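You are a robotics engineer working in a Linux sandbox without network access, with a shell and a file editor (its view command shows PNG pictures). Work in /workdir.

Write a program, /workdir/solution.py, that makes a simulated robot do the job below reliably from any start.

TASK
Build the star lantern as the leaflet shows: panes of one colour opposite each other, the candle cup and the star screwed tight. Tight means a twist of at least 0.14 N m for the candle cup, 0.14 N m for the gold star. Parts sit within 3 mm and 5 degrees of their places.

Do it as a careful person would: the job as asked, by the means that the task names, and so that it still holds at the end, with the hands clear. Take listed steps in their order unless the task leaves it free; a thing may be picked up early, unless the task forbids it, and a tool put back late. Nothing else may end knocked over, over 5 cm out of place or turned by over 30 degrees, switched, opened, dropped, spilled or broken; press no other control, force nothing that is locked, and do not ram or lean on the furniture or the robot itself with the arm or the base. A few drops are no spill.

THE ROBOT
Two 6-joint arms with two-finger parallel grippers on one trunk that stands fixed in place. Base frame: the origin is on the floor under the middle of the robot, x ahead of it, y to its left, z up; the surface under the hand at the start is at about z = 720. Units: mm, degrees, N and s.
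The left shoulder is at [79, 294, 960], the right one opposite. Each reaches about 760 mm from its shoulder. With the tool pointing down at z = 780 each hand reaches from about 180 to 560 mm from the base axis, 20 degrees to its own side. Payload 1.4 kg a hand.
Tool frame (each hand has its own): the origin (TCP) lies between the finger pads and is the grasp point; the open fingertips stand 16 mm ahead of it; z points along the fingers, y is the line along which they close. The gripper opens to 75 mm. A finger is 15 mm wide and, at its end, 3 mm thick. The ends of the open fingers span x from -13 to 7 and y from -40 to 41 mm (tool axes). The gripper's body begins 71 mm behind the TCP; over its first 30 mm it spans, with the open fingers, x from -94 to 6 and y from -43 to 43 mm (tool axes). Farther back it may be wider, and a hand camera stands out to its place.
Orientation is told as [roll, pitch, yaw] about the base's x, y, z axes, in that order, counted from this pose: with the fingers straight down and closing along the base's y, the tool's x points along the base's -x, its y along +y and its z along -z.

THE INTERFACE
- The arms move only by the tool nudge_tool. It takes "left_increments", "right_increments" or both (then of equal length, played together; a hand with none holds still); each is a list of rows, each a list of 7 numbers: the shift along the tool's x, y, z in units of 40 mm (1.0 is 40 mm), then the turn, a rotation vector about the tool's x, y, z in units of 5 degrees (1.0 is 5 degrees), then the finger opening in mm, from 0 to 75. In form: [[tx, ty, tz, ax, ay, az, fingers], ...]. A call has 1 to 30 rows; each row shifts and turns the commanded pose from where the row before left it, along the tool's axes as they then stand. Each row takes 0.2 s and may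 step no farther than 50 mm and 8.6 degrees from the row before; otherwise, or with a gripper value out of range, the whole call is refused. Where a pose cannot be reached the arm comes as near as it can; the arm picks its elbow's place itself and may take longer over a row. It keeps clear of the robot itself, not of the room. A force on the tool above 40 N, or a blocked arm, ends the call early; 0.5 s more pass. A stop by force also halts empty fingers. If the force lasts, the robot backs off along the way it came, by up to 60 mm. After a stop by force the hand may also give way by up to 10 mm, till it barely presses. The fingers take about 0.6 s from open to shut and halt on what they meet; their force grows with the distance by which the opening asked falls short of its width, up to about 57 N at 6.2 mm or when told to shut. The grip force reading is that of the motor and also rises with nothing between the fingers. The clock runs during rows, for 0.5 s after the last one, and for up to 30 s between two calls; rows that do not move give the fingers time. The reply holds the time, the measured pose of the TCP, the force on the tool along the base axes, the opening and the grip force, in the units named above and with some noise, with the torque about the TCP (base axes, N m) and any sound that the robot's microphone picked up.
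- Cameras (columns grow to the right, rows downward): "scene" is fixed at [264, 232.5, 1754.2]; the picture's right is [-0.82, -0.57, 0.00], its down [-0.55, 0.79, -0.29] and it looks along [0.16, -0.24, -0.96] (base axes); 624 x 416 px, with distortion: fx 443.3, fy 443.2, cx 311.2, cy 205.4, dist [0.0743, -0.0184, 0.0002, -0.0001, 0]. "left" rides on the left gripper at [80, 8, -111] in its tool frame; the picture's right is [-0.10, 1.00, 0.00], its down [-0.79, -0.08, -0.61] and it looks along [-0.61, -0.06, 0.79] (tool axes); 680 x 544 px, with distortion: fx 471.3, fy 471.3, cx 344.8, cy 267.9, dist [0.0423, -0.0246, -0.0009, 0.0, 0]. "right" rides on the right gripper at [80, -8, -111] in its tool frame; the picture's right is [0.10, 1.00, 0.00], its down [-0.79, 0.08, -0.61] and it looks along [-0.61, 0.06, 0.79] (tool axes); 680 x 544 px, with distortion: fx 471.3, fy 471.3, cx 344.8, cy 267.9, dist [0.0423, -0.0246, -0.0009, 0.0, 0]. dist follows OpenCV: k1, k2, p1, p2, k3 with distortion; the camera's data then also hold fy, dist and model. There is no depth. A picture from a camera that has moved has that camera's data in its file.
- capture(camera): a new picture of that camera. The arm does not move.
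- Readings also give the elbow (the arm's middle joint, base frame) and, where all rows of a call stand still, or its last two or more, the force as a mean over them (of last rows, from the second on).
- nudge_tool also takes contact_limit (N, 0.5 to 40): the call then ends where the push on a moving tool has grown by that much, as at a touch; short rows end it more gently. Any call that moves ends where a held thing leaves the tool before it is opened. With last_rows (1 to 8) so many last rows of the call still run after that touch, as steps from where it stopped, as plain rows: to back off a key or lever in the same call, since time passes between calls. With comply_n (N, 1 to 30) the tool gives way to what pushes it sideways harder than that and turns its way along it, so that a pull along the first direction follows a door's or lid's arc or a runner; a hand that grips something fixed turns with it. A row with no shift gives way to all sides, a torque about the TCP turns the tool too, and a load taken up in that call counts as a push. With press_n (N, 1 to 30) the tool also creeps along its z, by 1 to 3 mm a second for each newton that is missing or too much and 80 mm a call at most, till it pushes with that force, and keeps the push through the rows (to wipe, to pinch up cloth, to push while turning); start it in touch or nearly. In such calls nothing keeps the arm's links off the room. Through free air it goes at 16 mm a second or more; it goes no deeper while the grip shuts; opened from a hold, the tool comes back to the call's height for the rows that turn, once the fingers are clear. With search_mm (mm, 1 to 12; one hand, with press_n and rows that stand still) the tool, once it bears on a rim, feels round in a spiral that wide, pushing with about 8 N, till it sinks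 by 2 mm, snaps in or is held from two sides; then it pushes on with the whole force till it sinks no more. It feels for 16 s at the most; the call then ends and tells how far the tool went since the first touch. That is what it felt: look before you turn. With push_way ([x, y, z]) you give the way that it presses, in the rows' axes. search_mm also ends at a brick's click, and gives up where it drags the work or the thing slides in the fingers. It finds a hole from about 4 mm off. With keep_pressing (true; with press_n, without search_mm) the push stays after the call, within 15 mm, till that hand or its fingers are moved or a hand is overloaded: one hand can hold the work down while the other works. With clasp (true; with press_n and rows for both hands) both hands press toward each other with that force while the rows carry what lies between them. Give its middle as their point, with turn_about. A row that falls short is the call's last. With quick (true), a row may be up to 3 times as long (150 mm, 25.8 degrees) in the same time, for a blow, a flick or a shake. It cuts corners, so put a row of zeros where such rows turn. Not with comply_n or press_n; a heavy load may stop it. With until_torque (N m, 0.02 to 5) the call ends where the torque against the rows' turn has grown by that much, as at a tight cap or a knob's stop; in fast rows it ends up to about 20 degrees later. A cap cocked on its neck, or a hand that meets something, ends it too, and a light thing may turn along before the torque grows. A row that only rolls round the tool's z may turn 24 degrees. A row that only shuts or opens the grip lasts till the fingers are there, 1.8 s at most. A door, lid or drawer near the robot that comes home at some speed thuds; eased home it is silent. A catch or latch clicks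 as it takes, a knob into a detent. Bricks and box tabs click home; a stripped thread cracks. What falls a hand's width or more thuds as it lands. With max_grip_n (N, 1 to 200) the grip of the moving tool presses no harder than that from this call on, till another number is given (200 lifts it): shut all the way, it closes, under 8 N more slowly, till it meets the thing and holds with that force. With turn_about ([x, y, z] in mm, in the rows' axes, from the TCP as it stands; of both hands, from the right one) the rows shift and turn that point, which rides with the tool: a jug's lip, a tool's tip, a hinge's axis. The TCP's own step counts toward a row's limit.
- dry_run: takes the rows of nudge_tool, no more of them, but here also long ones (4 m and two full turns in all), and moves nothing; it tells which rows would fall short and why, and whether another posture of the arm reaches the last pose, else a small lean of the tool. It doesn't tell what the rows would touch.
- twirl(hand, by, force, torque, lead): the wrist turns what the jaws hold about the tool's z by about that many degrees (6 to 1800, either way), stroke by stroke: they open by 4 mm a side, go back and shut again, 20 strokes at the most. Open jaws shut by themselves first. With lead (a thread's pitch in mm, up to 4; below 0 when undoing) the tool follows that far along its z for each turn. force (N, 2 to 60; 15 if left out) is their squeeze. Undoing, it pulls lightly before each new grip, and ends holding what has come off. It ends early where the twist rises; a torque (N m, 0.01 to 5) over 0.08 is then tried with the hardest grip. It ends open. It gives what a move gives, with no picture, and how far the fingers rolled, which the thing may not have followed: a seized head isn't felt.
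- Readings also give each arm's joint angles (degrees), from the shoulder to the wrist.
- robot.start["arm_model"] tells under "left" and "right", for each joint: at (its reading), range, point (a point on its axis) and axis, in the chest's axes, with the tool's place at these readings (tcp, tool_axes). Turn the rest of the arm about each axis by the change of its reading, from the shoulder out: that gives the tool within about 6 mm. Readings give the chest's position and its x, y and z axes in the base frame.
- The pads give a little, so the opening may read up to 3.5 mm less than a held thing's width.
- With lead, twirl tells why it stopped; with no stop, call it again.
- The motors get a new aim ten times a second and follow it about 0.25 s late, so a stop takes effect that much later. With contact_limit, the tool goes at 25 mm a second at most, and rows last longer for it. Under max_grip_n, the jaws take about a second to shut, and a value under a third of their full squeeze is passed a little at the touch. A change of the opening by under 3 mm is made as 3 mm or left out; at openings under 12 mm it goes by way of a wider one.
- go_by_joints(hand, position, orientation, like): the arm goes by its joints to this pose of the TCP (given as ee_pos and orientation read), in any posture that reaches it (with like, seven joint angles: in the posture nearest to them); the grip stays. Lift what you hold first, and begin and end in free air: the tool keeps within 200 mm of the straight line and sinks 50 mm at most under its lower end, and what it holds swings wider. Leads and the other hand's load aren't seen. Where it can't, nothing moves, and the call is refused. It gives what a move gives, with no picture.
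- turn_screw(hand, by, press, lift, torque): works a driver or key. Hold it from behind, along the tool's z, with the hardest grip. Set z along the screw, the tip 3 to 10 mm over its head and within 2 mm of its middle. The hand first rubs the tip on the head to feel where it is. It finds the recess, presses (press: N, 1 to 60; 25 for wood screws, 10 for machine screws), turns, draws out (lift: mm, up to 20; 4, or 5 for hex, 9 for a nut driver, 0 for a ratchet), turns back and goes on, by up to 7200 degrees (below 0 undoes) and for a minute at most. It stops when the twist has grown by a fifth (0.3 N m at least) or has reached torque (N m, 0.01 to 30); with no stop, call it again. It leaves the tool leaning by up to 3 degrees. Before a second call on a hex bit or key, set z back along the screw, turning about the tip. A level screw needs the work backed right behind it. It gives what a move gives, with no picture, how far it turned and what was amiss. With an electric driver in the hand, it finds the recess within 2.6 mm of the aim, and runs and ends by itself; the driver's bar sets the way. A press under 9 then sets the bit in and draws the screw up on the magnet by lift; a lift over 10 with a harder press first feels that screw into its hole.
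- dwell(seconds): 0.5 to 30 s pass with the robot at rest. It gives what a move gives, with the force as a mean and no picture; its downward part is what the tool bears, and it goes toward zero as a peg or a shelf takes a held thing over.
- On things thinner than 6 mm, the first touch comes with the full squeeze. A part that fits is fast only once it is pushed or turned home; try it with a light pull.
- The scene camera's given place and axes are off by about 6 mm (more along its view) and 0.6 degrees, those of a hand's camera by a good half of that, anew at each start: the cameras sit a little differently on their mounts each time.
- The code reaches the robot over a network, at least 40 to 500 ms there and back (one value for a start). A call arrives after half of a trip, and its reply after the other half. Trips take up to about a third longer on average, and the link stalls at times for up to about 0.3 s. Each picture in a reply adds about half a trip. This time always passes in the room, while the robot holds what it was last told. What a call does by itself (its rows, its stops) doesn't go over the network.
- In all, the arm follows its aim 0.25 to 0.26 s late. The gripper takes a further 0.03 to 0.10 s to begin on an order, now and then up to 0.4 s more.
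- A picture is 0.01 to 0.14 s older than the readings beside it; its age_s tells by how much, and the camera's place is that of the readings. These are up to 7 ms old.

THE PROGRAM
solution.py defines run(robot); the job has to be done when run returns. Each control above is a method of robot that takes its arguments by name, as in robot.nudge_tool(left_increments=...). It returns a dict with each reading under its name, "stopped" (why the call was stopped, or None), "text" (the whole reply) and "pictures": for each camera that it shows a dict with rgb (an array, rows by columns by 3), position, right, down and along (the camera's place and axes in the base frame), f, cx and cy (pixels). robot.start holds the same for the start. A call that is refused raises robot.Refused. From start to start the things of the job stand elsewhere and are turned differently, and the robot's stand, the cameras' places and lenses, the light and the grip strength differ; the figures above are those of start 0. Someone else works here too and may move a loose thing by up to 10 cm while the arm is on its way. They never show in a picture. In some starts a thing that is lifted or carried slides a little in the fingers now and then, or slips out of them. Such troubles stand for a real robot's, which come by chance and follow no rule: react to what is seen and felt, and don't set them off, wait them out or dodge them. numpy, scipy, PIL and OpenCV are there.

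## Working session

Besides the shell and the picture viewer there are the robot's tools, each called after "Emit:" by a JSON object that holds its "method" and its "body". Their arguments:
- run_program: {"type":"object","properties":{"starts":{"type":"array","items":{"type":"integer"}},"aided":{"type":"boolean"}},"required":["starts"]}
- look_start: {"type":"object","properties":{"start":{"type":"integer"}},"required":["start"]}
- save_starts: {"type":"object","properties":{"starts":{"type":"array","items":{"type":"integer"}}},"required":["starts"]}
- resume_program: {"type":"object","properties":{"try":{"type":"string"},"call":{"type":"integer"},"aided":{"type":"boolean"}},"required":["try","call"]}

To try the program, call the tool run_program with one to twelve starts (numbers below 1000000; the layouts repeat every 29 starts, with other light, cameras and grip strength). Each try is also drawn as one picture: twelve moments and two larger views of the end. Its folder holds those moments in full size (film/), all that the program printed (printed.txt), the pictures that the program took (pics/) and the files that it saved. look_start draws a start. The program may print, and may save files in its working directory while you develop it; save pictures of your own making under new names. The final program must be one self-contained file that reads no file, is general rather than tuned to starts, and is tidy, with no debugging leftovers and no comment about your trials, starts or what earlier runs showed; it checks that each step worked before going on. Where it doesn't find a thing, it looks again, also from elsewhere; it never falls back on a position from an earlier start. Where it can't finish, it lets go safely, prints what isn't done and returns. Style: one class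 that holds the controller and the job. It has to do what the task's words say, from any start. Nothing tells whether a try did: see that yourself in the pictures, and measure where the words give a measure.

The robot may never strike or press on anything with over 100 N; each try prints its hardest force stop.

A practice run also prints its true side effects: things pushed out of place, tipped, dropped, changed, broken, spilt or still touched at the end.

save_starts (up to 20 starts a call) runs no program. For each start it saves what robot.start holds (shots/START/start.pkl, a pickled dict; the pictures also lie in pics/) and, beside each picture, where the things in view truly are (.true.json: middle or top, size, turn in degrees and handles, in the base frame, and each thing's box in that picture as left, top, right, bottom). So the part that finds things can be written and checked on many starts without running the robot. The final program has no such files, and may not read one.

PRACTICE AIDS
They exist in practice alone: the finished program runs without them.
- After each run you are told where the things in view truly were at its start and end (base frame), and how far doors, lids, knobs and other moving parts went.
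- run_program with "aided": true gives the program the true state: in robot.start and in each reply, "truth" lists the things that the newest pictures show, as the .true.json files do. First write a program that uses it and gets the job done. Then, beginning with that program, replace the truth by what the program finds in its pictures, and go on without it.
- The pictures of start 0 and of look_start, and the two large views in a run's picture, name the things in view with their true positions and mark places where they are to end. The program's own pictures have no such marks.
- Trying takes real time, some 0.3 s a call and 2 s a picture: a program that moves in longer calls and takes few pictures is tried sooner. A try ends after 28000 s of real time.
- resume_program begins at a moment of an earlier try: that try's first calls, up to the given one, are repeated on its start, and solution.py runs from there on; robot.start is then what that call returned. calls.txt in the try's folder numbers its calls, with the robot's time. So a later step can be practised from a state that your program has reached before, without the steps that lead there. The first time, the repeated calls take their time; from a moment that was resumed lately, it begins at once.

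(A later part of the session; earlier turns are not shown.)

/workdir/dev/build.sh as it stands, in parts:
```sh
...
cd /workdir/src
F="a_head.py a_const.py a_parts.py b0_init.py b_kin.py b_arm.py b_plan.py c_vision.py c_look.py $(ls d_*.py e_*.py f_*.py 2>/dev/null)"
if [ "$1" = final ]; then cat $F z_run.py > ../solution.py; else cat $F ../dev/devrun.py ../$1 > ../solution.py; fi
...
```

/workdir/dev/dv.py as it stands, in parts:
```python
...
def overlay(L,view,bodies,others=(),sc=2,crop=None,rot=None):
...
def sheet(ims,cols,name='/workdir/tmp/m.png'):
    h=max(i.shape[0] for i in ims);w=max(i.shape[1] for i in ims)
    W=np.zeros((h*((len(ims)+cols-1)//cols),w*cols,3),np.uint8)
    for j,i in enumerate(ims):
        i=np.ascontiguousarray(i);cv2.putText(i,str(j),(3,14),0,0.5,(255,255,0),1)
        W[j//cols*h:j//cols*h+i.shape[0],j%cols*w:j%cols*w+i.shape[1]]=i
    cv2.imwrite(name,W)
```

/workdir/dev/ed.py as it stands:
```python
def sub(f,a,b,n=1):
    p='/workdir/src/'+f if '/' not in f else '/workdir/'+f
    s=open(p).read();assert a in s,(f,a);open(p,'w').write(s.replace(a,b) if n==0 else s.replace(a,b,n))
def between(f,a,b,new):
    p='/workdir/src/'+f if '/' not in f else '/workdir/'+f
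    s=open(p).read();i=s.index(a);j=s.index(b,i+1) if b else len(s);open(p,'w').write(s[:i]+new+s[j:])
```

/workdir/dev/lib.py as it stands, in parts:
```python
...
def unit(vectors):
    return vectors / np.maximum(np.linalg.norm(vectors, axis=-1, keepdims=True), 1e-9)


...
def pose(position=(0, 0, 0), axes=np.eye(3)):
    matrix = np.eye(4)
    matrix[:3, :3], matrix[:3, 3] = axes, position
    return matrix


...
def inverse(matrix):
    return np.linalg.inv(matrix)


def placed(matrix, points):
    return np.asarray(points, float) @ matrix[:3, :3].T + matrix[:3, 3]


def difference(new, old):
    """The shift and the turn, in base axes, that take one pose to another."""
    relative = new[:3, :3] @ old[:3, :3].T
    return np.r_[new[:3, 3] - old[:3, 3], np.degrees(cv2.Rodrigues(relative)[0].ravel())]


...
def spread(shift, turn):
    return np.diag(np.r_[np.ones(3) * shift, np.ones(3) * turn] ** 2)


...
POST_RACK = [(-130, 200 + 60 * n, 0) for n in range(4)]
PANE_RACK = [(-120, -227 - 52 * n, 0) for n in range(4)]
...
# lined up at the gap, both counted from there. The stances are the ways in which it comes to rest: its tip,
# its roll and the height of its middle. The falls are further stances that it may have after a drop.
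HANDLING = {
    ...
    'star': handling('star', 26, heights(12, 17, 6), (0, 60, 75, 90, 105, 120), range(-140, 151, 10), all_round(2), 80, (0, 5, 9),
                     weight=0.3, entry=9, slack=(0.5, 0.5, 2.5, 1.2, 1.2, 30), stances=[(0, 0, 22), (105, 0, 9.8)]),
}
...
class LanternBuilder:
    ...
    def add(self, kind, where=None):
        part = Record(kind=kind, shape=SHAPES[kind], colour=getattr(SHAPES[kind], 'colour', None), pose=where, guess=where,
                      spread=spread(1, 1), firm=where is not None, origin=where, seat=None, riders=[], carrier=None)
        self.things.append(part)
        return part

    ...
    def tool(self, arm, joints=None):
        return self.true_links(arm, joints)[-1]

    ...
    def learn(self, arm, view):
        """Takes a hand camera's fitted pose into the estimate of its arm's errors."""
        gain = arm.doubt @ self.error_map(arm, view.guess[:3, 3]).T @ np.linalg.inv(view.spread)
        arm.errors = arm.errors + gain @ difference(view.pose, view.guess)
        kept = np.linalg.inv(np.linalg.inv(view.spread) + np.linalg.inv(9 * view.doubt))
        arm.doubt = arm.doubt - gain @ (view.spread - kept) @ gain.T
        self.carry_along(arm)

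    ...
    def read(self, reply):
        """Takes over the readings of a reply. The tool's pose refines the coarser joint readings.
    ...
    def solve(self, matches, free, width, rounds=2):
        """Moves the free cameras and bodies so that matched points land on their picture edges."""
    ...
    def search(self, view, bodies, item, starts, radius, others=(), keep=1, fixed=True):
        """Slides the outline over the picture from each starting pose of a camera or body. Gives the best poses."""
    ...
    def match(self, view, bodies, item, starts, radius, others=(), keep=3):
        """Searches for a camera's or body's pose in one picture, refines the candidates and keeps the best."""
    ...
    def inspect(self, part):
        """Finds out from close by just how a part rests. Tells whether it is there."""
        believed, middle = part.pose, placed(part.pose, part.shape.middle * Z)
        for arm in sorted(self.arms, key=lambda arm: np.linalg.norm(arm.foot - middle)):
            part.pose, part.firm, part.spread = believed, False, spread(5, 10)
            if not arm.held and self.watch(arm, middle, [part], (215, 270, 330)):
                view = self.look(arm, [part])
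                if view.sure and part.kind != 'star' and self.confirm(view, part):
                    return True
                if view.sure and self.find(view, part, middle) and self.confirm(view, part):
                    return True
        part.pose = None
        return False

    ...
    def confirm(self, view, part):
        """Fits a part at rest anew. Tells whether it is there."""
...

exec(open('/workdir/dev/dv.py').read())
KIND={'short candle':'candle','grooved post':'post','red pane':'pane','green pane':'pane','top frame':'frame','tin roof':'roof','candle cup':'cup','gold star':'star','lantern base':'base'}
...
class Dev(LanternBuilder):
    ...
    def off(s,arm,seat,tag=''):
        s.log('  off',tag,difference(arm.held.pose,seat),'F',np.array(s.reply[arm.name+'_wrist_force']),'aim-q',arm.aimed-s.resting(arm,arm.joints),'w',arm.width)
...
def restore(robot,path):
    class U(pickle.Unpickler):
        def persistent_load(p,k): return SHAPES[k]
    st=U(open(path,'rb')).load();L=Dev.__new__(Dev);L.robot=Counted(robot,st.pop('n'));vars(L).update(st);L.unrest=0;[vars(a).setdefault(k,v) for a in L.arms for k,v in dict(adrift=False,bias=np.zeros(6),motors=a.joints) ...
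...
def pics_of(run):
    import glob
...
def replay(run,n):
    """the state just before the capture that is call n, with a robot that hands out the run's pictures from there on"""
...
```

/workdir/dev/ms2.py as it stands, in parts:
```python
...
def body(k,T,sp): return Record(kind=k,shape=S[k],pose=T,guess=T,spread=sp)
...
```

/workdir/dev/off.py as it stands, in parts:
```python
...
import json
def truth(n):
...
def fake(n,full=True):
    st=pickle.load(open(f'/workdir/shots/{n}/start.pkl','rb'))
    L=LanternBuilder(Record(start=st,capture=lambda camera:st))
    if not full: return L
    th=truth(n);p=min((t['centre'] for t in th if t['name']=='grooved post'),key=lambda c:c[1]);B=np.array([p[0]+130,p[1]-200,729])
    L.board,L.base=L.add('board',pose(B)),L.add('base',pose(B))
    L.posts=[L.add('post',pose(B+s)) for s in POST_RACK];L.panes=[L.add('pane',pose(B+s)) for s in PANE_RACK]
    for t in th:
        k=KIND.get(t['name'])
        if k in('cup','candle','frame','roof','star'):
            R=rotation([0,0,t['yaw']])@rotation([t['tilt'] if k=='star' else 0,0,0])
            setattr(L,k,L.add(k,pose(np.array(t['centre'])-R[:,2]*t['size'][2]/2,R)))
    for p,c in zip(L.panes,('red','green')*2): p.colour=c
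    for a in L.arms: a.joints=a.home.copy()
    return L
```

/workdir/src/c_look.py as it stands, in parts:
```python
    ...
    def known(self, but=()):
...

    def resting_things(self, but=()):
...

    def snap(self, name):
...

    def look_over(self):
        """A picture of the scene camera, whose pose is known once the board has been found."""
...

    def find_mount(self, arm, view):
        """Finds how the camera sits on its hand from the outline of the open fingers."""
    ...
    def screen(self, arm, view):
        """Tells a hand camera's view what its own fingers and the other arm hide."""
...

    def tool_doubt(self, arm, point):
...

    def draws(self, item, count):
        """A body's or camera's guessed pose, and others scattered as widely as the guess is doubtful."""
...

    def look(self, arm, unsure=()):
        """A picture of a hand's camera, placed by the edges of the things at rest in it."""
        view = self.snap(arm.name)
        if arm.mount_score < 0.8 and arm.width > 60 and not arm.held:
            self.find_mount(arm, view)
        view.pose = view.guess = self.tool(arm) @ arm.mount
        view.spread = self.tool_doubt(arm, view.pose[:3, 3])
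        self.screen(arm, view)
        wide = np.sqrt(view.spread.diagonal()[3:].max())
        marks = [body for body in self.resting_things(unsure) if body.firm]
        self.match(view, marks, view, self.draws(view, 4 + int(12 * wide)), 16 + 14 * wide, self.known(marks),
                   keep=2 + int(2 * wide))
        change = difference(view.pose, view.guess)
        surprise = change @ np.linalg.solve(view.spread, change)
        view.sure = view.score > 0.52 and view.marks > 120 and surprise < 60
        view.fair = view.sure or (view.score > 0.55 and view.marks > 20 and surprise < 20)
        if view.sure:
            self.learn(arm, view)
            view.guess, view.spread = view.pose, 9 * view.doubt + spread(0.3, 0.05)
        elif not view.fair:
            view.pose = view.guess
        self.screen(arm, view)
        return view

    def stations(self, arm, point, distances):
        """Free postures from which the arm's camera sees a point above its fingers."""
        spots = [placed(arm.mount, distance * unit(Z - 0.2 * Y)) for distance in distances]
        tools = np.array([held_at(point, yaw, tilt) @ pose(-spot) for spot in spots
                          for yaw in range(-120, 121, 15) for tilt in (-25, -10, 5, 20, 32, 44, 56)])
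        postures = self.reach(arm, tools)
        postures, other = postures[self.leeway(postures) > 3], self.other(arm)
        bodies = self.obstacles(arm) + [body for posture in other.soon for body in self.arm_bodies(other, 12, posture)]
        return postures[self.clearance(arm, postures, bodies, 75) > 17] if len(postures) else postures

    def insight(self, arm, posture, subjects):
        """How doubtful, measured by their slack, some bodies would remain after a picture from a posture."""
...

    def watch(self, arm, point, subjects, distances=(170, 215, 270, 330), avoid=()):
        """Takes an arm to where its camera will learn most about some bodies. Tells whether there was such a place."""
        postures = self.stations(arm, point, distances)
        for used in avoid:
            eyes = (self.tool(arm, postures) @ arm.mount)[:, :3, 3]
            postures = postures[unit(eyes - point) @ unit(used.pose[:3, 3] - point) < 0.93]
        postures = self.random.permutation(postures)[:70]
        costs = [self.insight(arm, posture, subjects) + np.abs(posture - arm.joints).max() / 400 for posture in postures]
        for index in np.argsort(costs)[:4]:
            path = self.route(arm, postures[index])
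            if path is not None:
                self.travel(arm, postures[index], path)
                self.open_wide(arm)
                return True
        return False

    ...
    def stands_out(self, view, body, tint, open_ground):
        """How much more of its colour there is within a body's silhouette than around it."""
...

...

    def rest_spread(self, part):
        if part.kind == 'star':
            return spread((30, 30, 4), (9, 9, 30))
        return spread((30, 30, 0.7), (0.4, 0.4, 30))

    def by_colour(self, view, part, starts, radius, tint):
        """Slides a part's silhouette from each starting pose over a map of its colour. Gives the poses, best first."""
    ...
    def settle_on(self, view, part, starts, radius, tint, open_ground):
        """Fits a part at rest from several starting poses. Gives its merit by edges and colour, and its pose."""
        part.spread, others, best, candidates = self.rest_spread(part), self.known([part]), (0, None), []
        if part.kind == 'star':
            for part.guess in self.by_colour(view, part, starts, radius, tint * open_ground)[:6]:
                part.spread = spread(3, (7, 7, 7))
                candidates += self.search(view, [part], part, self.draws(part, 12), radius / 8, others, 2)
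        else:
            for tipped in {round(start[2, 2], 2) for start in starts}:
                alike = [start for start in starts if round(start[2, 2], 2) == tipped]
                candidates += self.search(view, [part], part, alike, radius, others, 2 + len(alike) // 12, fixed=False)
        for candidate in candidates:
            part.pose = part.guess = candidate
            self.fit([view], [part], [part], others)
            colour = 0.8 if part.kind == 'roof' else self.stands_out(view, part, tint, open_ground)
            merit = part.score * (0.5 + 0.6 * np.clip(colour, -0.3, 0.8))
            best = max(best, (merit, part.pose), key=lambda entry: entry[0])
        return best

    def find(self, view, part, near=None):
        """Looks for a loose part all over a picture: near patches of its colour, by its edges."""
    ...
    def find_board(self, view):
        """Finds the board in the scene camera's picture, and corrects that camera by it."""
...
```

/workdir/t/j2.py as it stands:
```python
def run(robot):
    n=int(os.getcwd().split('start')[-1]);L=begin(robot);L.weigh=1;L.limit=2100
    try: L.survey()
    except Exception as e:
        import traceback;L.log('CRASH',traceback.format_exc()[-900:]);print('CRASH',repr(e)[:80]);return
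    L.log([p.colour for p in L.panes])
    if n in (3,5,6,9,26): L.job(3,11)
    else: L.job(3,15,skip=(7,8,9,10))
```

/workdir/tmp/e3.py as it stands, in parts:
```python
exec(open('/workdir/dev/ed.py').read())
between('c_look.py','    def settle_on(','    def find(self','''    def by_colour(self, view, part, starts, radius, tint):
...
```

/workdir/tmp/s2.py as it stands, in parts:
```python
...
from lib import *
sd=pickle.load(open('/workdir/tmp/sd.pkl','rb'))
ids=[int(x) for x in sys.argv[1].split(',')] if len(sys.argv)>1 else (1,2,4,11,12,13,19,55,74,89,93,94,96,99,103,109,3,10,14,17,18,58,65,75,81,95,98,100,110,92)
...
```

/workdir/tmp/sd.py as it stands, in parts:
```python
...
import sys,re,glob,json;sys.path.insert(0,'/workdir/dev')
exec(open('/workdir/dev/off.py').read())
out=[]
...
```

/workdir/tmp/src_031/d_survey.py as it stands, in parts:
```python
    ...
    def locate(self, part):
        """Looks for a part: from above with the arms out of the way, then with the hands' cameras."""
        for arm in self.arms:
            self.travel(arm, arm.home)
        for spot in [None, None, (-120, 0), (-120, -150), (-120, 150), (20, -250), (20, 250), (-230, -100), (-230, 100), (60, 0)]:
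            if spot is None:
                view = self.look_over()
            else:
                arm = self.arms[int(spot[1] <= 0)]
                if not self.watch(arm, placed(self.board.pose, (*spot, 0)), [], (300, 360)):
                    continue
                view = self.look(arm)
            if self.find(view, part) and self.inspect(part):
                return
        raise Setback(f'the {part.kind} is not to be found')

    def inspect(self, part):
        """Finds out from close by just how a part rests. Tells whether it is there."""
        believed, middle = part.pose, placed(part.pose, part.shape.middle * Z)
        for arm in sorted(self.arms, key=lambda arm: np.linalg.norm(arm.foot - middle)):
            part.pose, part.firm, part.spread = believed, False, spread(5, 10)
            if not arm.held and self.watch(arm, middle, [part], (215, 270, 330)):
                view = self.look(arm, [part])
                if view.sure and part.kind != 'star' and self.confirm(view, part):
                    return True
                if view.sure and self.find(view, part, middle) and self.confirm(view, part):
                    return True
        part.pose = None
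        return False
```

View /workdir/tmp/m.png

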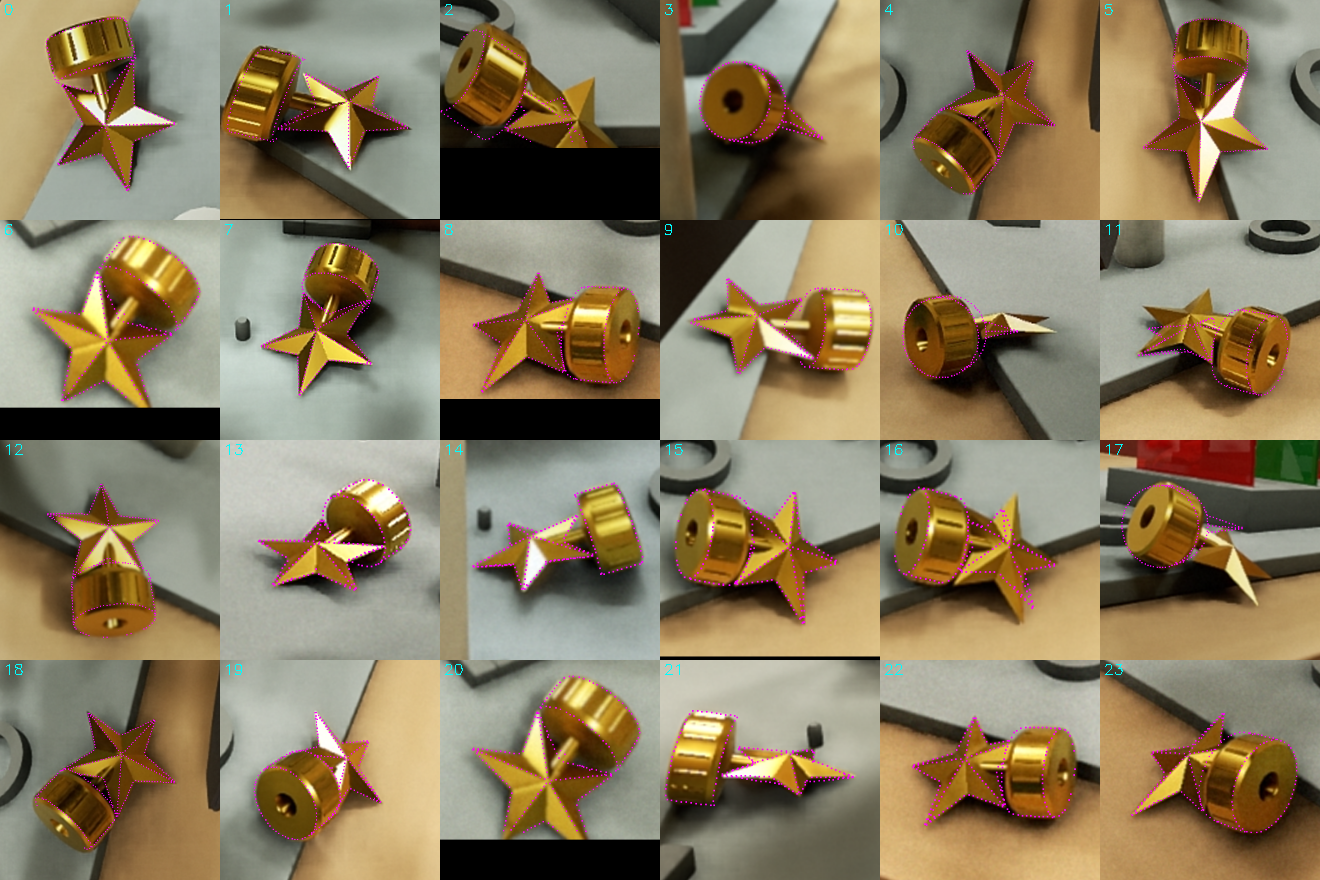

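```bash
cd /workdir; cat > tmp/e4.py <<'EOF'
exec(open('/workdir/dev/ed.py').read())
sub('a_parts.py',"stances=[(0, 0, 22), (105, 0, 9.8)]),","""stances=[(0, 0, 22), (105, 11, 9.8)],
                     falls=[(105, -11, 9.8), (90, 10, 8), (90, -10, 8), (110, 25, 12), (110, -25, 12)]),""")
sub('a_parts.py',"The falls are further stances that it may have after a drop.","The falls are further stances, after a drop or on the board's edge.")
sub('c_look.py','''[:6]:
                part.spread = spread(3, (7, 7, 7))
''','''[:8]:
                part.spread = spread(5, 7)
''')
sub('c_look.py','''    def rest_spread(self, part):
        if part.kind == 'star':
            return spread((30, 30, 4), (9, 9, 30))
        return spread((30, 30, 0.7), (0.4, 0.4, 30))

''','')
sub('c_look.py','''        part.spread, others, best, candidates = self.rest_spread(part), self.known([part]), (0, None), []
        if part.kind == 'star':
            for part.guess in self.by_colour(view, part, starts, radius, tint * open_ground)[:8]:
                part.spread = spread(5, 7)
                candidates += self.search(view, [part], part, self.draws(part, 12), radius / 8, others, 2)
        else:
''','''        others, best, candidates = self.known([part]), (0, None), []
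        if part.kind == 'star':
            part.spread = spread(5, 7)
            for part.guess in self.by_colour(view, part, starts, radius, tint * open_ground)[:8]:
                candidates += self.search(view, [part], part, self.draws(part, 10), radius / 8, others, 2)
        else:
            part.spread = spread((30, 30, 0.7), (0.4, 0.4, 30))
''')
EOF
python tmp/e4.py; dev/build.sh t/j2.py; python tmp/s2.py; cat > tmp/s3.py <<'EOF'
import sys;sys.path.insert(0,'/workdir/dev')
from lib import *
sd=pickle.load(open('/workdir/tmp/sd.pkl','rb'))
for a,bs in ((93,(94,95,96,97,98,99)),(13,(10,11,12,14,15,16,17,18,19)),(3,(4,)),(1,(2,)),(81,(75,76,77,89))):
    run,n,cam,d,c,t=sd[a]
    L=replay(run,n);L.log=lambda *a:0
    p=L.star;v=L.look(L.arms[cam=='right'],[p]);L.find(v,p,c);L.confirm(v,p);P=p.pose
    for b in bs:
        run,n,cam,d,c,t=sd[b]
        L=replay(run,n);L.log=lambda *a:0
        p=L.star;p.pose=P;v=L.look(L.arms[cam=='right'],[p]);ok=L.confirm(v,p)
        tint=L.tint(v,'brass')
        print(a,b,v.sure,ok,'%.2f'%p.score,p.marks,difference(p.pose,P),placed(p.pose,27.5*Z)-c,'colour %.2f'%L.stands_out(v,p,tint,tint>-1))
EOF
python tmp/s3.py
```

```text
2025 ../solution.py
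1 d231 merit 0.71 score 0.75 True [ 0.24 -0.23  2.89] tilt 106/105 axis 4 roll 11 low 1.7 cpu 1.6
2 d206 merit 0.63 score 0.69 True [-1.08 -0.8   0.81] tilt 105/105 axis 4 roll 11 low -0.5 cpu 4.9
4 d209 merit 0.59 score 0.65 True [-3.83  1.9   1.31] tilt 115/111 axis 7 roll 23 low 0.8 cpu 3.0
11 d208 merit 0.66 score 0.72 True [-1.33 -0.65  0.72] tilt 113/111 axis 9 roll 26 low -0.3 cpu 2.8
12 d273 merit 0.57 score 0.65 True [ 4.15 13.09  6.69] tilt 106/111 axis 33 roll 30 low 4.0 cpu 3.1
13 d194 merit 0.70 score 0.76 True [-0.92  0.73  0.87] tilt 113/111 axis 8 roll 26 low -0.1 cpu 1.7
19 d176 merit 0.73 score 0.81 True [-1.37 -0.89  1.42] tilt 113/111 axis 8 roll 26 low 0.3 cpu 1.6
55 d257 merit 0.68 score 0.69 True [-0.85 -2.11  2.15] tilt 105/106 axis 3 roll -11 low 0.8 cpu 1.4
74 d211 merit 0.76 score 0.78 True [-1.53 -0.71  2.85] tilt 105/106 axis 3 roll 11 low 1.5 cpu 2.0
89 d225 merit 0.69 score 0.70 True [-2.83 -0.89  2.71] tilt 103/102 axis 4 roll -15 low 1.7 cpu 3.4
93 d237 merit 0.55 score 0.63 True [-0.22  2.88  3.21] tilt 89/89 axis 1 roll -10 low 2.4 cpu 3.1
94 d220 merit 0.52 score 0.62 True [ 1.47 12.63 -4.56] tilt 91/89 axis 3 roll -11 low -5.6 cpu 3.0
96 d214 merit 0.62 score 0.68 True [-0.17  2.05  0.69] tilt 89/89 axis 2 roll -10 low -0.1 cpu 3.7
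99 d200 merit 0.70 score 0.70 True [-1.54  1.12  2.6 ] tilt 89/89 axis 1 roll -10 low 1.7 cpu 4.3
103 d295 merit 0.68 score 0.77 True [-1.45  1.27  0.99] tilt 106/106 axis 0 roll 0 low 0.4 cpu 1.4
109 d285 merit 0.66 score 0.73 True [-0.3   1.72  3.23] tilt 105/106 axis 3 roll 11 low 1.9 cpu 3.2
3 d301 merit 0.68 score 0.70 True [0.31 0.48 0.11] tilt 111/111 axis 12 roll 30 low -1.3 cpu 1.0
10 d299 merit 0.66 score 0.69 True [-0.4   1.11  0.91] tilt 109/111 axis 10 roll 29 low -1.2 cpu 1.3
14 d228 merit 0.48 score 0.57 True [-8.68  7.73  2.09] tilt 114/111 axis 8 roll 25 low 2.8 cpu 4.2
17 d192 merit 0.76 score 0.79 True [-1.01  0.61  0.79] tilt 114/111 axis 9 roll 26 low -0.1 cpu 2.0
18 d231 merit 0.70 score 0.71 True [-1.06  1.54  1.99] tilt 114/111 axis 9 roll 25 low 1.1 cpu 1.4
58 d256 merit 0.67 score 0.69 True [-1.09 -2.12  2.22] tilt 105/106 axis 3 roll -11 low 0.8 cpu 1.5
65 d281 merit 0.55 score 0.63 True [-0.74  0.97  1.61] tilt 106/106 axis 3 roll -12 low 0.6 cpu 3.4
75 d283 merit 0.68 score 0.68 True [-2.99 -0.37  2.59] tilt 103/102 axis 4 roll -15 low 1.6 cpu 1.0
81 d242 merit 0.62 score 0.68 True [-0.04  0.97 -0.36] tilt 100/102 axis 2 roll -14 low -2.0 cpu 1.5
95 none
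98 d224 merit 0.59 score 0.71 True [-1.51  0.93  1.99] tilt 89/89 axis 2 roll -10 low 1.1 cpu 3.1
100 d296 merit 0.65 score 0.66 True [-0.7   0.43  0.84] tilt 106/106 axis 0 roll -0 low 0.3 cpu 2.3
110 d281 merit 0.66 score 0.74 True [-0.17  2.5   3.9 ] tilt 105/106 axis 3 roll 11 low 2.6 cpu 3.6
92 d334 merit 0.64 score 0.64 True [-5.41  3.14  1.44] tilt 111/106 axis 7 roll -15 low -0.5 cpu 2.2
93 94 True True 0.67 112 [ 0.01 -1.13 -3.92 -0.38 -1.41 -1.72] [ 0.05  0.99 -0.14] colour 0.66
93 95 True True 0.67 138 [-1.42  0.1  -2.73  2.13 -0.4   1.05] [-1.83  3.42  1.04] colour 0.74
93 96 True True 0.69 142 [-1.    0.12 -1.59  0.04  0.56 -0.74] [-1.1   2.67  1.37] colour 0.79
93 97 True True 0.57 98 [-0.32 -0.17 -2.39  0.48  0.41 -0.99] [-0.38  2.26  0.72] colour 0.60
93 98 True True 0.70 130 [-0.98 -1.63 -1.33  0.16  0.55 -0.46] [-1.11  1.05  1.66] colour 0.69
93 99 True True 0.71 160 [-1.03 -1.78 -0.76  0.09  0.55 -0.14] [-1.22  1.04  2.22] colour 0.79
13 10 True True 0.70 105 [-1.45  1.31 -0.04 -2.59 -2.3   2.14] [-1.04  1.31  1.67] colour 0.87
13 11 True True 0.72 162 [-0.33 -0.92 -0.37 -0.02 -0.67  0.15] [-1.06 -0.21  0.42] colour 0.68
13 12 True True 0.62 61 [-0.13 -0.02 -0.59 -0.28 -0.23  1.07] [-0.56  0.52  0.37] colour 0.65
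13 14 True True 0.63 128 [-1.02  0.57 -0.46  0.47  1.81 -2.09] [-3.16  1.69  0.47] colour 0.72
13 15 True True 0.74 158 [-2.49 -3.59  0.24  0.19 -0.36  0.2 ] [-3.26 -2.85  0.98] colour 0.64
13 16 True True 0.61 65 [-0.42  0.64 -0.49 -0.08  0.02  0.34] [-1.2   1.31  0.42] colour 0.66
13 17 True True 0.79 173 [-0.09 -0.19  0.01  0.32 -0.12  0.02] [-0.98  0.6   0.74] colour 0.79
13 18 True True 0.71 128 [-0.1   0.62  1.    0.3  -0.05  0.02] [-1.01  1.4   1.74] colour 0.80
13 19 True True 0.81 198 [-0.33 -1.51  0.31 -0.53 -0.42 -0.39] [-1.34 -0.84  1.35] colour 0.67
3 4 True True 0.58 108 [-0.1  -0.15  1.88  3.74  4.12 -6.46] [-3.27  1.89  0.97] colour 0.85
1 2 True True 0.69 153 [-1.44 -0.56 -2.34 -0.42 -0.38  0.17] [-1.09 -0.79  0.81] colour 0.68
81 75 True True 0.66 103 [-1.12  0.17  1.34 -1.68 -0.91 -0.94] [-0.64  1.02  0.15] colour 0.83
81 76 True True 0.64 119 [-0.43 -0.2   1.59 -0.03 -0.68  0.23] [-0.52  0.76  1.18] colour 0.74
81 77 True True 0.62 105 [-0.5  -0.    0.23 -0.06  0.1  -0.1 ] [-0.5   0.96 -0.16] colour 0.82
81 89 True True 0.65 138 [-1.69 -1.39  1.73  0.09  0.97  0.11] [-1.86 -0.42  1.46] colour 0.83
```

```bash
cd /workdir; cat > tmp/e5.py <<'EOF'
exec(open('/workdir/dev/ed.py').read())
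sub('c_look.py','''distances=(170, 215, 270, 330), avoid=()):
        """Takes an arm to where its camera will learn most about some bodies. Tells whether there was such a place."""
''','''distances=(170, 215, 270, 330), avoid=(), steep=0):
        """Takes an arm to where its camera will learn most about some bodies. Tells whether there was such a place."""
''')
sub('c_look.py','''        costs = [self.insight(arm, posture, subjects) + np.abs(posture - arm.joints).max() / 400 for posture in postures]
''','''        costs = [self.insight(arm, posture, subjects) + np.abs(posture - arm.joints).max() / 400
                 + steep * unit(point - (self.tool(arm, posture) @ arm.mount)[:3, 3])[2] for posture in postures]
''')
sub('d_survey.py','[], (300, 360)):','[], (300, 360), steep=3):')
sub('d_survey.py','[part], (215, 270, 330)):','[part], (215, 270, 330), steep=5):')
EOF
python tmp/e5.py; dev/build.sh t/j2.py; dev/seg.sh 031_start11 600 700 . 150 | head -50; cat > tmp/f2.py <<'EOF'
exec(open('/workdir/dev/off.py').read())
# scene-camera finds on all saved starts (arms where they start)
for n in range(29):
    L=fake(n,False);st=L.robot.start;th=truth(n)
    b=L.find_board(L.look_over())
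    p=min((t['centre'] for t in th if t['name']=='grooved post'),key=lambda c:c[1]);B=np.array([p[0]+130,p[1]-200,729])
    L.board,L.base=L.add('board',b.pose),L.add('base',b.pose)
    L.posts=[L.add('post',b.pose@pose(s)) for s in POST_RACK];L.panes=[L.add('pane',b.pose@pose(s)) for s in PANE_RACK]
    v=L.look_over();out=f'{n} B {B[0]:.0f},{B[1]:.0f}'
    for k in ('frame','roof','candle','cup','star'):
        P=L.add(k);L.find(v,P);t=[t for t in th if KIND.get(t['name'])==k]
        if not t: out+=f' | {k} notruth {P.merit:.2f}';continue
        t=t[0];rel=np.array(t['centre'])-B
        if P.pose is None: out+=f' | {k} NONE at {rel[0]:.0f},{rel[1]:.0f}';continue
        e=np.linalg.norm((placed(inverse(b.pose)@P.pose,(0,0,t['size'][2]/2))-rel)[:2]);out+=f' | {k} {P.merit:.2f} {e:.0f}'+(f' BAD at {rel[0]:.0f},{rel[1]:.0f}' if e>12 else '')
    print(out,flush=True)
EOF
python tmp/f2.py
```

```text
2026 ../solution.py
[600] look right UNSURE 0.27 93 chg [0. 0. 0. 0. 0. 0.] cpu 0.3
[609] look right UNSURE 0.22 95 chg [0. 0. 0. 0. 0. 0.] cpu 0.4
[613] look right UNSURE 0.23 94 chg [0. 0. 0. 0. 0. 0.] cpu 0.4
[629] measure roof 0.13 237 chg [0.19 0.72 -0.09 -0.03 -0.08 -0.15] vague 0.47 true [241.1 -58.3 -1.5] t0 y176.0
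[633] measure roof 0.1 197 chg [-0.99 0.65 -0.06 -0.14 0.06 -0.4] vague 4.98 true [242.2 -58.3 -1.5] t0 y176.0
[639] measure roof 0.19 232 chg [1.03 -1.68 0.04 0.15 -0.04 -0.34] vague 3.9 true [-84.6 -570.2 -2.7] t0 y176.0
[647] look right UNSURE 0.48 118 chg [0. 0. 0. 0. 0. 0.] cpu 0.4
[663] measure roof 0.05 354 chg [-0.45 -0.1 0.03 0.04 0.03 -0.11] vague 0.65 true [94.5 -202.5 -0.6] t0 y176.0
[667] measure roof 0.13 157 chg [-2.07 0.68 -0.13 -0.1 0.03 -0.11] vague 4.62 true [96.1 -203.4 -0.4] t0 y176.0
[679] REPORT the roof is not to be found; trying again
[688] look right UNSURE 0.51 88 chg [0. 0. 0. 0. 0. 0.] cpu 0.3
[692] look right UNSURE 0.28 84 chg [0. 0. 0. 0. 0. 0.] cpu 0.4
0 B 560,10 | frame 0.82 1 | roof 0.82 1 | candle 0.49 2 | cup 0.57 1 | star 0.66 2
1 B 610,-40 | frame 0.85 1 | roof 0.82 1 | candle 0.52 0 | cup 0.53 0 | star NONE at -215,-144
2 B 560,10 | frame 0.79 1 | roof 0.82 1 | candle 0.59 1 | cup 0.65 0 | star 0.47 2
3 B 560,60 | frame 0.78 1 | roof 0.77 1 | candle 0.39 328 BAD at -97,-88 | cup 0.64 2 | star NONE at -107,-142
4 B 610,-90 | frame 0.75 0 | roof 0.83 1 | candle 0.53 1 | cup 0.57 1 | star 0.54 3
5 B 610,-40 | frame 0.80 1 | roof 0.81 1 | candle 0.57 0 | cup 0.57 1 | star NONE at -239,-128
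6 B 610,-90 | frame 0.88 1 | roof 0.71 1 | candle 0.53 2 | cup 0.55 1 | star 0.51 2
7 B 610,-40 | frame 0.84 0 | roof 0.78 1 | candle 0.55 1 | cup 0.55 1 | star 0.59 0
8 B 610,-40 | frame 0.86 1 | roof 0.73 1 | candle 0.54 3 | cup 0.57 0 | star 0.51 2
9 B 510,10 | frame 0.65 2 | roof 0.80 1 | candle 0.47 1 | cup 0.57 1 | star 0.46 4
10 B 660,-90 | frame 0.79 1 | roof 0.70 1 | candle 0.49 1 | cup 0.61 0 | star 0.43 19 BAD at -108,-106
11 B 610,-90 | frame 0.73 1 | roof 0.81 2 | candle 0.56 2 | cup 0.55 3 | star 0.49 13 BAD at -78,-112
12 B 610,-40 | frame 0.82 1 | roof 0.80 1 | candle NONE at -125,-99 | cup 0.46 1 | star NONE at -222,-123
13 B 610,-40 | frame 0.85 1 | roof 0.80 1 | candle 0.62 1 | cup 0.60 1 | star 0.55 2
14 B 560,10 | frame 0.79 1 | roof 0.77 1 | candle 0.44 1 | cup 0.62 2 | star 0.42 19 BAD at -49,-140
15 B 610,-40 | frame 0.83 1 | roof 0.83 1 | candle 0.56 0 | cup 0.54 1 | star 0.44 20 BAD at -95,-119
16 B 610,-40 | frame 0.80 1 | roof 0.74 2 | candle 0.57 1 | cup 0.59 1 | star 0.52 0
17 B 610,-90 | frame 0.80 1 | roof 0.81 1 | candle 0.43 2 | cup 0.51 0 | star NONE at -236,-140
18 B 610,-90 | frame 0.78 2 | roof 0.82 1 | candle 0.62 1 | cup 0.56 1 | star 0.46 8
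19 B 610,-40 | frame 0.79 1 | roof 0.76 2 | candle 0.47 1 | cup 0.58 0 | star 0.44 2
20 B 610,-90 | frame 0.84 1 | roof 0.76 2 | candle 0.50 1 | cup 0.51 3 | star 0.50 5
21 B 610,-40 | frame 0.86 1 | roof 0.81 2 | candle 0.57 1 | cup 0.59 1 | star 0.41 7
22 B 610,-40 | frame 0.83 1 | roof 0.80 2 | candle 0.38 550 BAD at -208,-132 | cup 0.56 1 | star 0.61 2
23 B 610,-40 | frame 0.84 1 | roof 0.82 1 | candle 0.47 2 | cup 0.58 1 | star 0.55 21 BAD at -186,-96
24 B 610,-90 | frame 0.76 0 | roof 0.76 1 | candle 0.50 1 | cup 0.59 1 | star 0.50 5
25 B 660,10 | frame 0.85 2 | roof 0.75 2 | candle 0.59 2 | cup 0.58 1 | star 0.53 16 BAD at -184,-63
26 B 610,-140 | frame 0.86 1 | roof 0.81 2 | candle NONE at -176,-56 | cup 0.62 4 | star NONE at -230,-138
27 B 610,-40 | frame 0.86 1 | roof 0.82 1 | candle 0.58 1 | cup 0.55 1 | star 0.49 1
28 B 610,-140 | frame 0.84 1 | roof 0.84 2 | candle 0.58 0 | cup 0.60 1 | star 0.54 1
```

```bash
cd /workdir; grep -n "roof\|STEP\|REPORT" runs/031_start11/log.txt | cut -c1-170 | head -20; ls runs/031_start11 | head -20; python - <<'EOF'
exec(open('/workdir/dev/off.py').read())
print([(t['name'],t['centre'],t['yaw']) for t in truth(11) if t['name'] in('tin roof','top frame')])
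import glob
print(sorted(glob.glob('/workdir/runs/031_start11/ck/05[4-9]*')))
EOF
grep -n "capture" runs/031_start11/calls.txt | grep scene | head
```

```text
9:[32 93s] STEP 3 far right post cpu 25 MB 160
48:[82 197s] STEP 4 far left post cpu 41 MB 160
90:[156 346s] STEP 5 near right post cpu 63 MB 161
146:[236 501s] STEP 6 near left post cpu 91 MB 161
373:[543 1000s] STEP 11 top frame cpu 202 MB 161
402:[597 1112s] STEP 12 roof cpu 217 MB 161
411:[629 1198s]   measure roof 0.13 237 chg [ 0.19  0.72 -0.09 -0.03 -0.08 -0.15] vague 0.47 true [241.1 -58.3  -1.5] t0 y176.0
413:[633 1211s]   measure roof 0.1 197 chg [-0.99  0.65 -0.06 -0.14  0.06 -0.4 ] vague 4.98 true [242.2 -58.3  -1.5] t0 y176.0
416:[639 1230s]   measure roof 0.19 232 chg [ 1.03 -1.68  0.04  0.15 -0.04 -0.34] vague 3.9 true [ -84.6 -570.2   -2.7] t0 y176.0
424:[663 1301s]   measure roof 0.05 354 chg [-0.45 -0.1   0.03  0.04  0.03 -0.11] vague 0.65 true [  94.5 -202.5   -0.6] t0 y176.0
426:[667 1312s]   measure roof 0.13 157 chg [-2.07  0.68 -0.13 -0.1   0.03 -0.11] vague 4.62 true [  96.1 -203.4   -0.4] t0 y176.0
430:[679 1353s] REPORT the roof is not to be found; trying again
439:[711 1439s]   measure roof 0.24 227 chg [ 1.51  0.1   0.06 -0.23  0.09  0.67] vague 2.43 true [ -88.8 -499.5   -2.1] t0 y176.0
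447:[732 1488s]   measure roof 0.13 246 chg [ 0.01 -0.75  0.02 -0.03  0.06  0.39] vague 1.87 true [ 330.2 -182.5   -1. ] t0 y176.0
449:[735 1495s] REPORT the roof is not to be found; trying again
454:[754 1544s]   measure roof 0.18 191 chg [ 3.15 -1.77 -0.12 -0.02  0.34  0.89] vague 5.99 true [ -98.1 -575.6   -0.8] t0 y176.0
459:[767 1582s]   measure roof 0.3 226 chg [-1.85 -0.24 -0.15  0.03  0.02 -0.21] vague 2.59 true [ -90.4 -476.    -2. ] t0 y176.0
464:[779 1609s]   measure roof 0.12 156 chg [-1.18 -0.5  -0.03 -0.11 -0.07 -0.36] vague 2.55 true [  43.  -371.1   -1.2] t0 y176.0
466:[782 1616s]   measure roof 0.28 203 chg [ 0.32  0.51 -0.    0.1  -0.1  -0.31] vague 2.3 true [  41.5 -372.    -1.2] t0 y176.0
471:[794 1650s]   measure roof 0.18 223 chg [ 0.79 -0.58 -0.27 -0.03 -0.06  0.74] vague 4.74 true [ -74.  -614.5   -2.7] t0 y176.0
calls.txt
ck
film
film.png
log.txt
pics
plays.pkl
printed.txt
solution.py
v
[('top frame', [646.0, 130.0, 738.0], 61.0), ('tin roof', [706.0, -425.0, 768.0], 176.0)]
['/workdir/runs/031_start11/ck/0546.pkl', '/workdir/runs/031_start11/ck/0549.pkl', '/workdir/runs/031_start11/ck/0560.pkl', '/workdir/runs/031_start11/ck/0570.pkl', '/workdir/runs/031_start11/ck/0573.pkl', '/workdir/runs/031_start11/ck/0574.pkl', '/workdir/runs/031_start11/ck/0582.pkl', '/workdir/runs/031_start11/ck/0583.pkl', '/workdir/runs/031_start11/ck/0593.pkl', '/workdir/runs/031_start11/ck/0594.pkl', '/workdir/runs/031_start11/ck/0599.pkl']
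```

```bash
cd /workdir; sed -n 396,416p runs/031_start11/log.txt | cut -c1-170; ls runs/031_start11/ck | sed -n 1,12p | tr '\n' ' '; ls runs/031_start11/ck | grep "^06[0-2]" | tr '\n' ' '; cat > tmp/f3.py <<'EOF'
import sys;sys.path.insert(0,'/workdir/dev')
from lib import *
import glob
run='/workdir/runs/031_start11'
fs=pics_of(run);sc=[f for f in fs if 'scene' in f];print(sc[:5])
L=restore(Record(start=None,Refused=KeyError),run+'/ck/step12.pkl');print(L.roof.pose,L.roof.firm,L.board.pose[:3,3])
ims=[cv2.imread(f) for f in sc[1:3]]+[cv2.resize(cv2.imread(fs[pickle.load(open(f'{run}/v/{n:04d}.pkl','rb'))[0]])[::-1,::-1],(520,416)) for n in (600,609)]
sheet(ims,2)
EOF
python tmp/f3.py
```

```text
[588 1094s]   off LETGO [  0.29  -0.23 -16.89   0.63  -0.01  -0.27] F [-0.1  0.6  7.7] aim-q [ 0.01  3.7   2.03  4.32 -0.53 -1.19] w 29.4
[594 1102s] look left sure 0.84 203 chg [ 0.45 -0.36  0.2  -0.06 -0.14  0.24] cpu 0.5
[595 1102s] look right sure 0.78 311 chg [-0.53  0.54 -0.02 -0.04 -0.02 -0.08] cpu 0.5
[595 1102s]   measure frame 0.75 651 chg [ 0.47 -0.44  0.25  0.2  -0.    0.16] vague 0.49 true [ 0.6 -0.4 -0.3] t0 y90.0
[595 1102s] SEAT frame 0.75 [ 0.38 -0.88  0.28  0.19 -0.01  0.01]
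[597 1112s] CHECKPOINT step12 597
[597 1112s] STEP 12 roof cpu 217 MB 161
[600 1118s] look right UNSURE 0.27 93 chg [0. 0. 0. 0. 0. 0.] cpu 0.3
[609 1143s] look right UNSURE 0.22 95 chg [0. 0. 0. 0. 0. 0.] cpu 0.4
[613 1148s] look right UNSURE 0.23 94 chg [0. 0. 0. 0. 0. 0.] cpu 0.4
[616 1156s] look right sure 0.73 495 chg [-0.55  2.97  0.61  0.05 -0.07  0.27] cpu 0.5
[619 1166s] look left fair 0.76 118 chg [-0.26 -0.84  0.44 -0.19  0.21 -0.04] cpu 0.4
[622 1174s] look right fair 0.77 35 chg [-0.46  0.09 -0.45 -0.01  0.14  0.07] cpu 0.4
[626 1190s] look right sure 0.62 480 chg [ 1.83 -1.65 -2.04  0.11 -0.09 -0.31] cpu 0.7
[629 1198s] look right sure 0.58 508 chg [ 0.74  1.35 -3.46  0.08  0.03 -0.28] cpu 0.6
[629 1198s]   measure roof 0.13 237 chg [ 0.19  0.72 -0.09 -0.03 -0.08 -0.15] vague 0.47 true [241.1 -58.3  -1.5] t0 y176.0
[633 1211s] look left sure 0.61 457 chg [ 1.55 -1.48 -0.92  0.33  0.05 -0.17] cpu 0.6
[633 1211s]   measure roof 0.1 197 chg [-0.99  0.65 -0.06 -0.14  0.06 -0.4 ] vague 4.98 true [242.2 -58.3  -1.5] t0 y176.0
[636 1221s] look left sure 0.8 468 chg [ 3.49  1.32  0.59 -0.16  0.03  0.37] cpu 0.6
[639 1230s] look left sure 0.65 217 chg [-1.33  0.47 -0.29 -0.29  0.42  0.3 ] cpu 0.5
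[639 1230s]   measure roof 0.19 232 chg [ 1.03 -1.68  0.04  0.15 -0.04 -0.34] vague 3.9 true [ -84.6 -570.2   -2.7] t0 y176.0
0002.pkl 0007.pkl 0011.pkl 0014.pkl 0017.pkl 0023.pkl 0026.pkl 0029.pkl 0035.pkl 0041.pkl 0044.pkl 0048.pkl 0605.pkl 0608.pkl 0609.pkl 0612.pkl 0615.pkl 0618.pkl 0621.pkl 0625.pkl 0628.pkl ['/workdir/runs/031_start11/pics/003_scene.png', '/workdir/runs/031_start11/pics/009_scene.png', '/workdir/runs/031_start11/pics/661_scene.png', '/workdir/runs/031_start11/pics/665_scene.png', '/workdir/runs/031_start11/pics/743_scene.png']
[[   1.      0.06   -0.    718.53]
 [  -0.06    1.      0.   -430.08]
 [   0.     -0.      1.    728.88]
 [   0.      0.      0.      1.  ]] False [618.8  -94.53 728.89]
```

View /workdir/tmp/m.png

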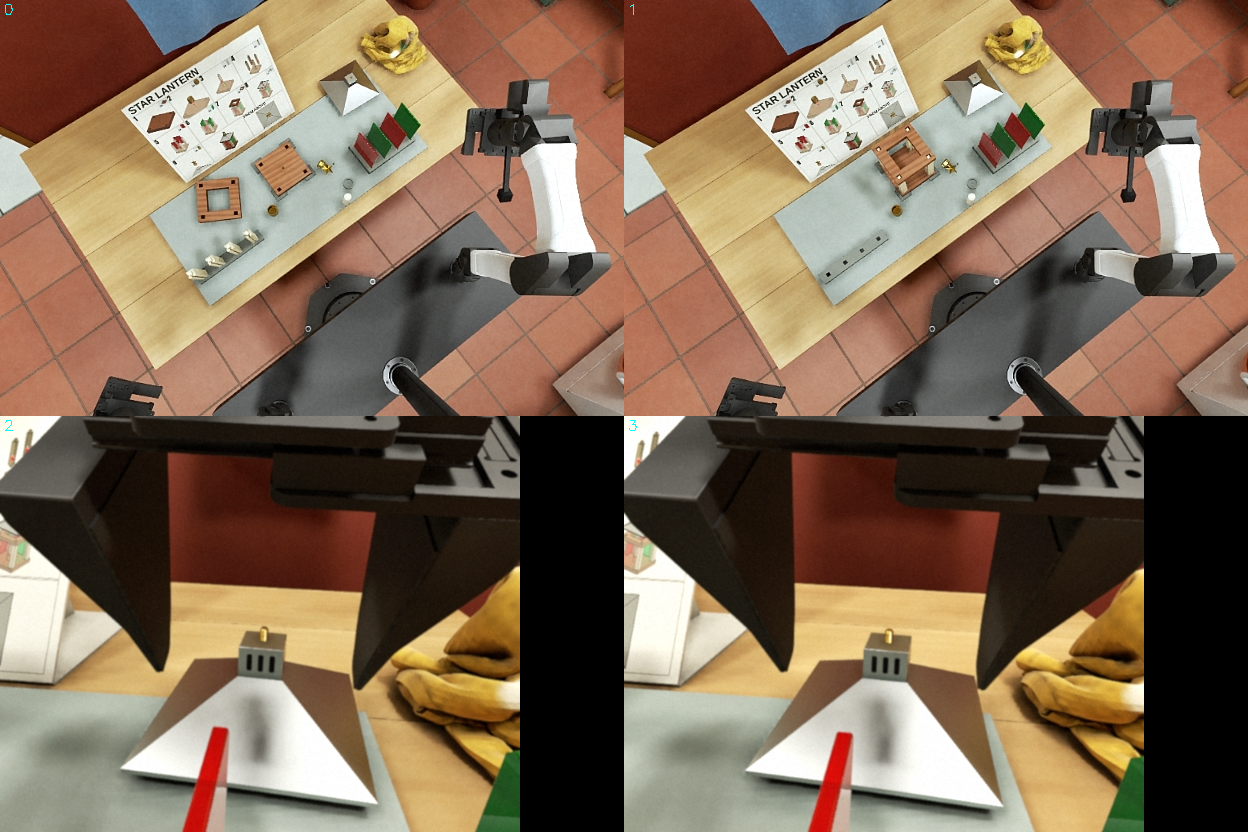

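```bash
cd /workdir; cat > tmp/e6.py <<'EOF'
exec(open('/workdir/dev/ed.py').read())
between('c_look.py','    def look(self','    def stations(','''    def place_view(self, view, marks):
        """Fits a hand camera's pose to some bodies. Tells how surprising the result is."""
        wide = np.sqrt(view.spread.diagonal()[3:].max())
        self.match(view, marks, view, self.draws(view, 4 + int(12 * wide)), 16 + 14 * wide, self.known(marks),
                   keep=2 + int(2 * wide))
        change = difference(view.pose, view.guess)
        surprise = change @ np.linalg.solve(view.spread, change)
        view.fair = view.score > 0.55 and view.marks > 20 and surprise < 20 + view.marks / 6
        return surprise

    def look(self, arm, unsure=()):
        """A picture of a hand's camera, placed by the edges of the things at rest in it.

        Things whose place is unsure are only used if the others do not suffice.
        """
        view = self.snap(arm.name)
        if arm.mount_score < 0.8 and arm.width > 60 and not arm.held:
            self.find_mount(arm, view)
        view.pose = view.guess = self.tool(arm) @ arm.mount
        view.spread = self.tool_doubt(arm, view.pose[:3, 3])
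        self.screen(arm, view)
        marks = [body for body in self.resting_things(unsure) if body.firm]
        view.sure = self.place_view(view, marks) < 60 and view.score > 0.52 and view.marks > 120
        if view.sure:
            self.learn(arm, view)
            view.fair, view.guess, view.spread = True, view.pose, 9 * view.doubt + spread(0.3, 0.05)
        elif not view.fair and unsure:
            view.spread = 3 * view.spread
            self.place_view(view, marks + [body for body in unsure if body.pose is not None])
        if not view.fair:
            view.pose = view.guess
        self.screen(arm, view)
        return view

''')
sub('d_survey.py',"""                if view.sure and part.kind != 'star' and self.confirm(view, part):
                    return True
                if view.sure and self.find(view, part, middle) and self.confirm(view, part):
""","""                if part.kind != 'star' and self.confirm(view, part):
                    return True
                if self.find(view, part, middle) and self.confirm(view, part):
""")
EOF
python tmp/e6.py; dev/build.sh t/j2.py; cat > tmp/f4.py <<'EOF'
import sys;sys.path.insert(0,'/workdir/dev')
from lib import *
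run='/workdir/runs/031_start11'
ims=[]
for n in (600,609,613):
    L=replay(run,n);p=L.roof;v=L.look(L.arms[1],[p]);print(L.confirm(v,p),np.sqrt(v.spread.diagonal()))
    ims.append(overlay(L,v,L.known(),sc=1))
sheet(ims[::2],2)
EOF
python tmp/f4.py
```

```text
2036 ../solution.py
look right fair 0.58 389 chg [ 1.12  3.16 -4.25  0.79  0.5  -0.22] cpu 1.1
  measure roof 0.75 285 chg [-1.37  1.21  0.8   0.24  0.24  0.24] vague 0.6 true None
True [1.77 2.72 2.   0.63 0.5  0.68]
look right UNSURE 0.55 388 chg [0. 0. 0. 0. 0. 0.] cpu 0.6
  measure roof 0.18 293 chg [-0.11 -0.1  -0.06 -0.29 -0.04 -0.52] vague 1.91 true None
False [1.77 2.72 2.01 0.63 0.5  0.68]
look right fair 0.58 389 chg [ 1.27  3.34 -5.65  0.8   0.31 -0.34] cpu 0.9
  measure roof 0.72 285 chg [-1.02  1.11  0.67  0.13  0.22  0.22] vague 0.65 true None
True [1.77 2.72 2.01 0.63 0.5  0.68]
```

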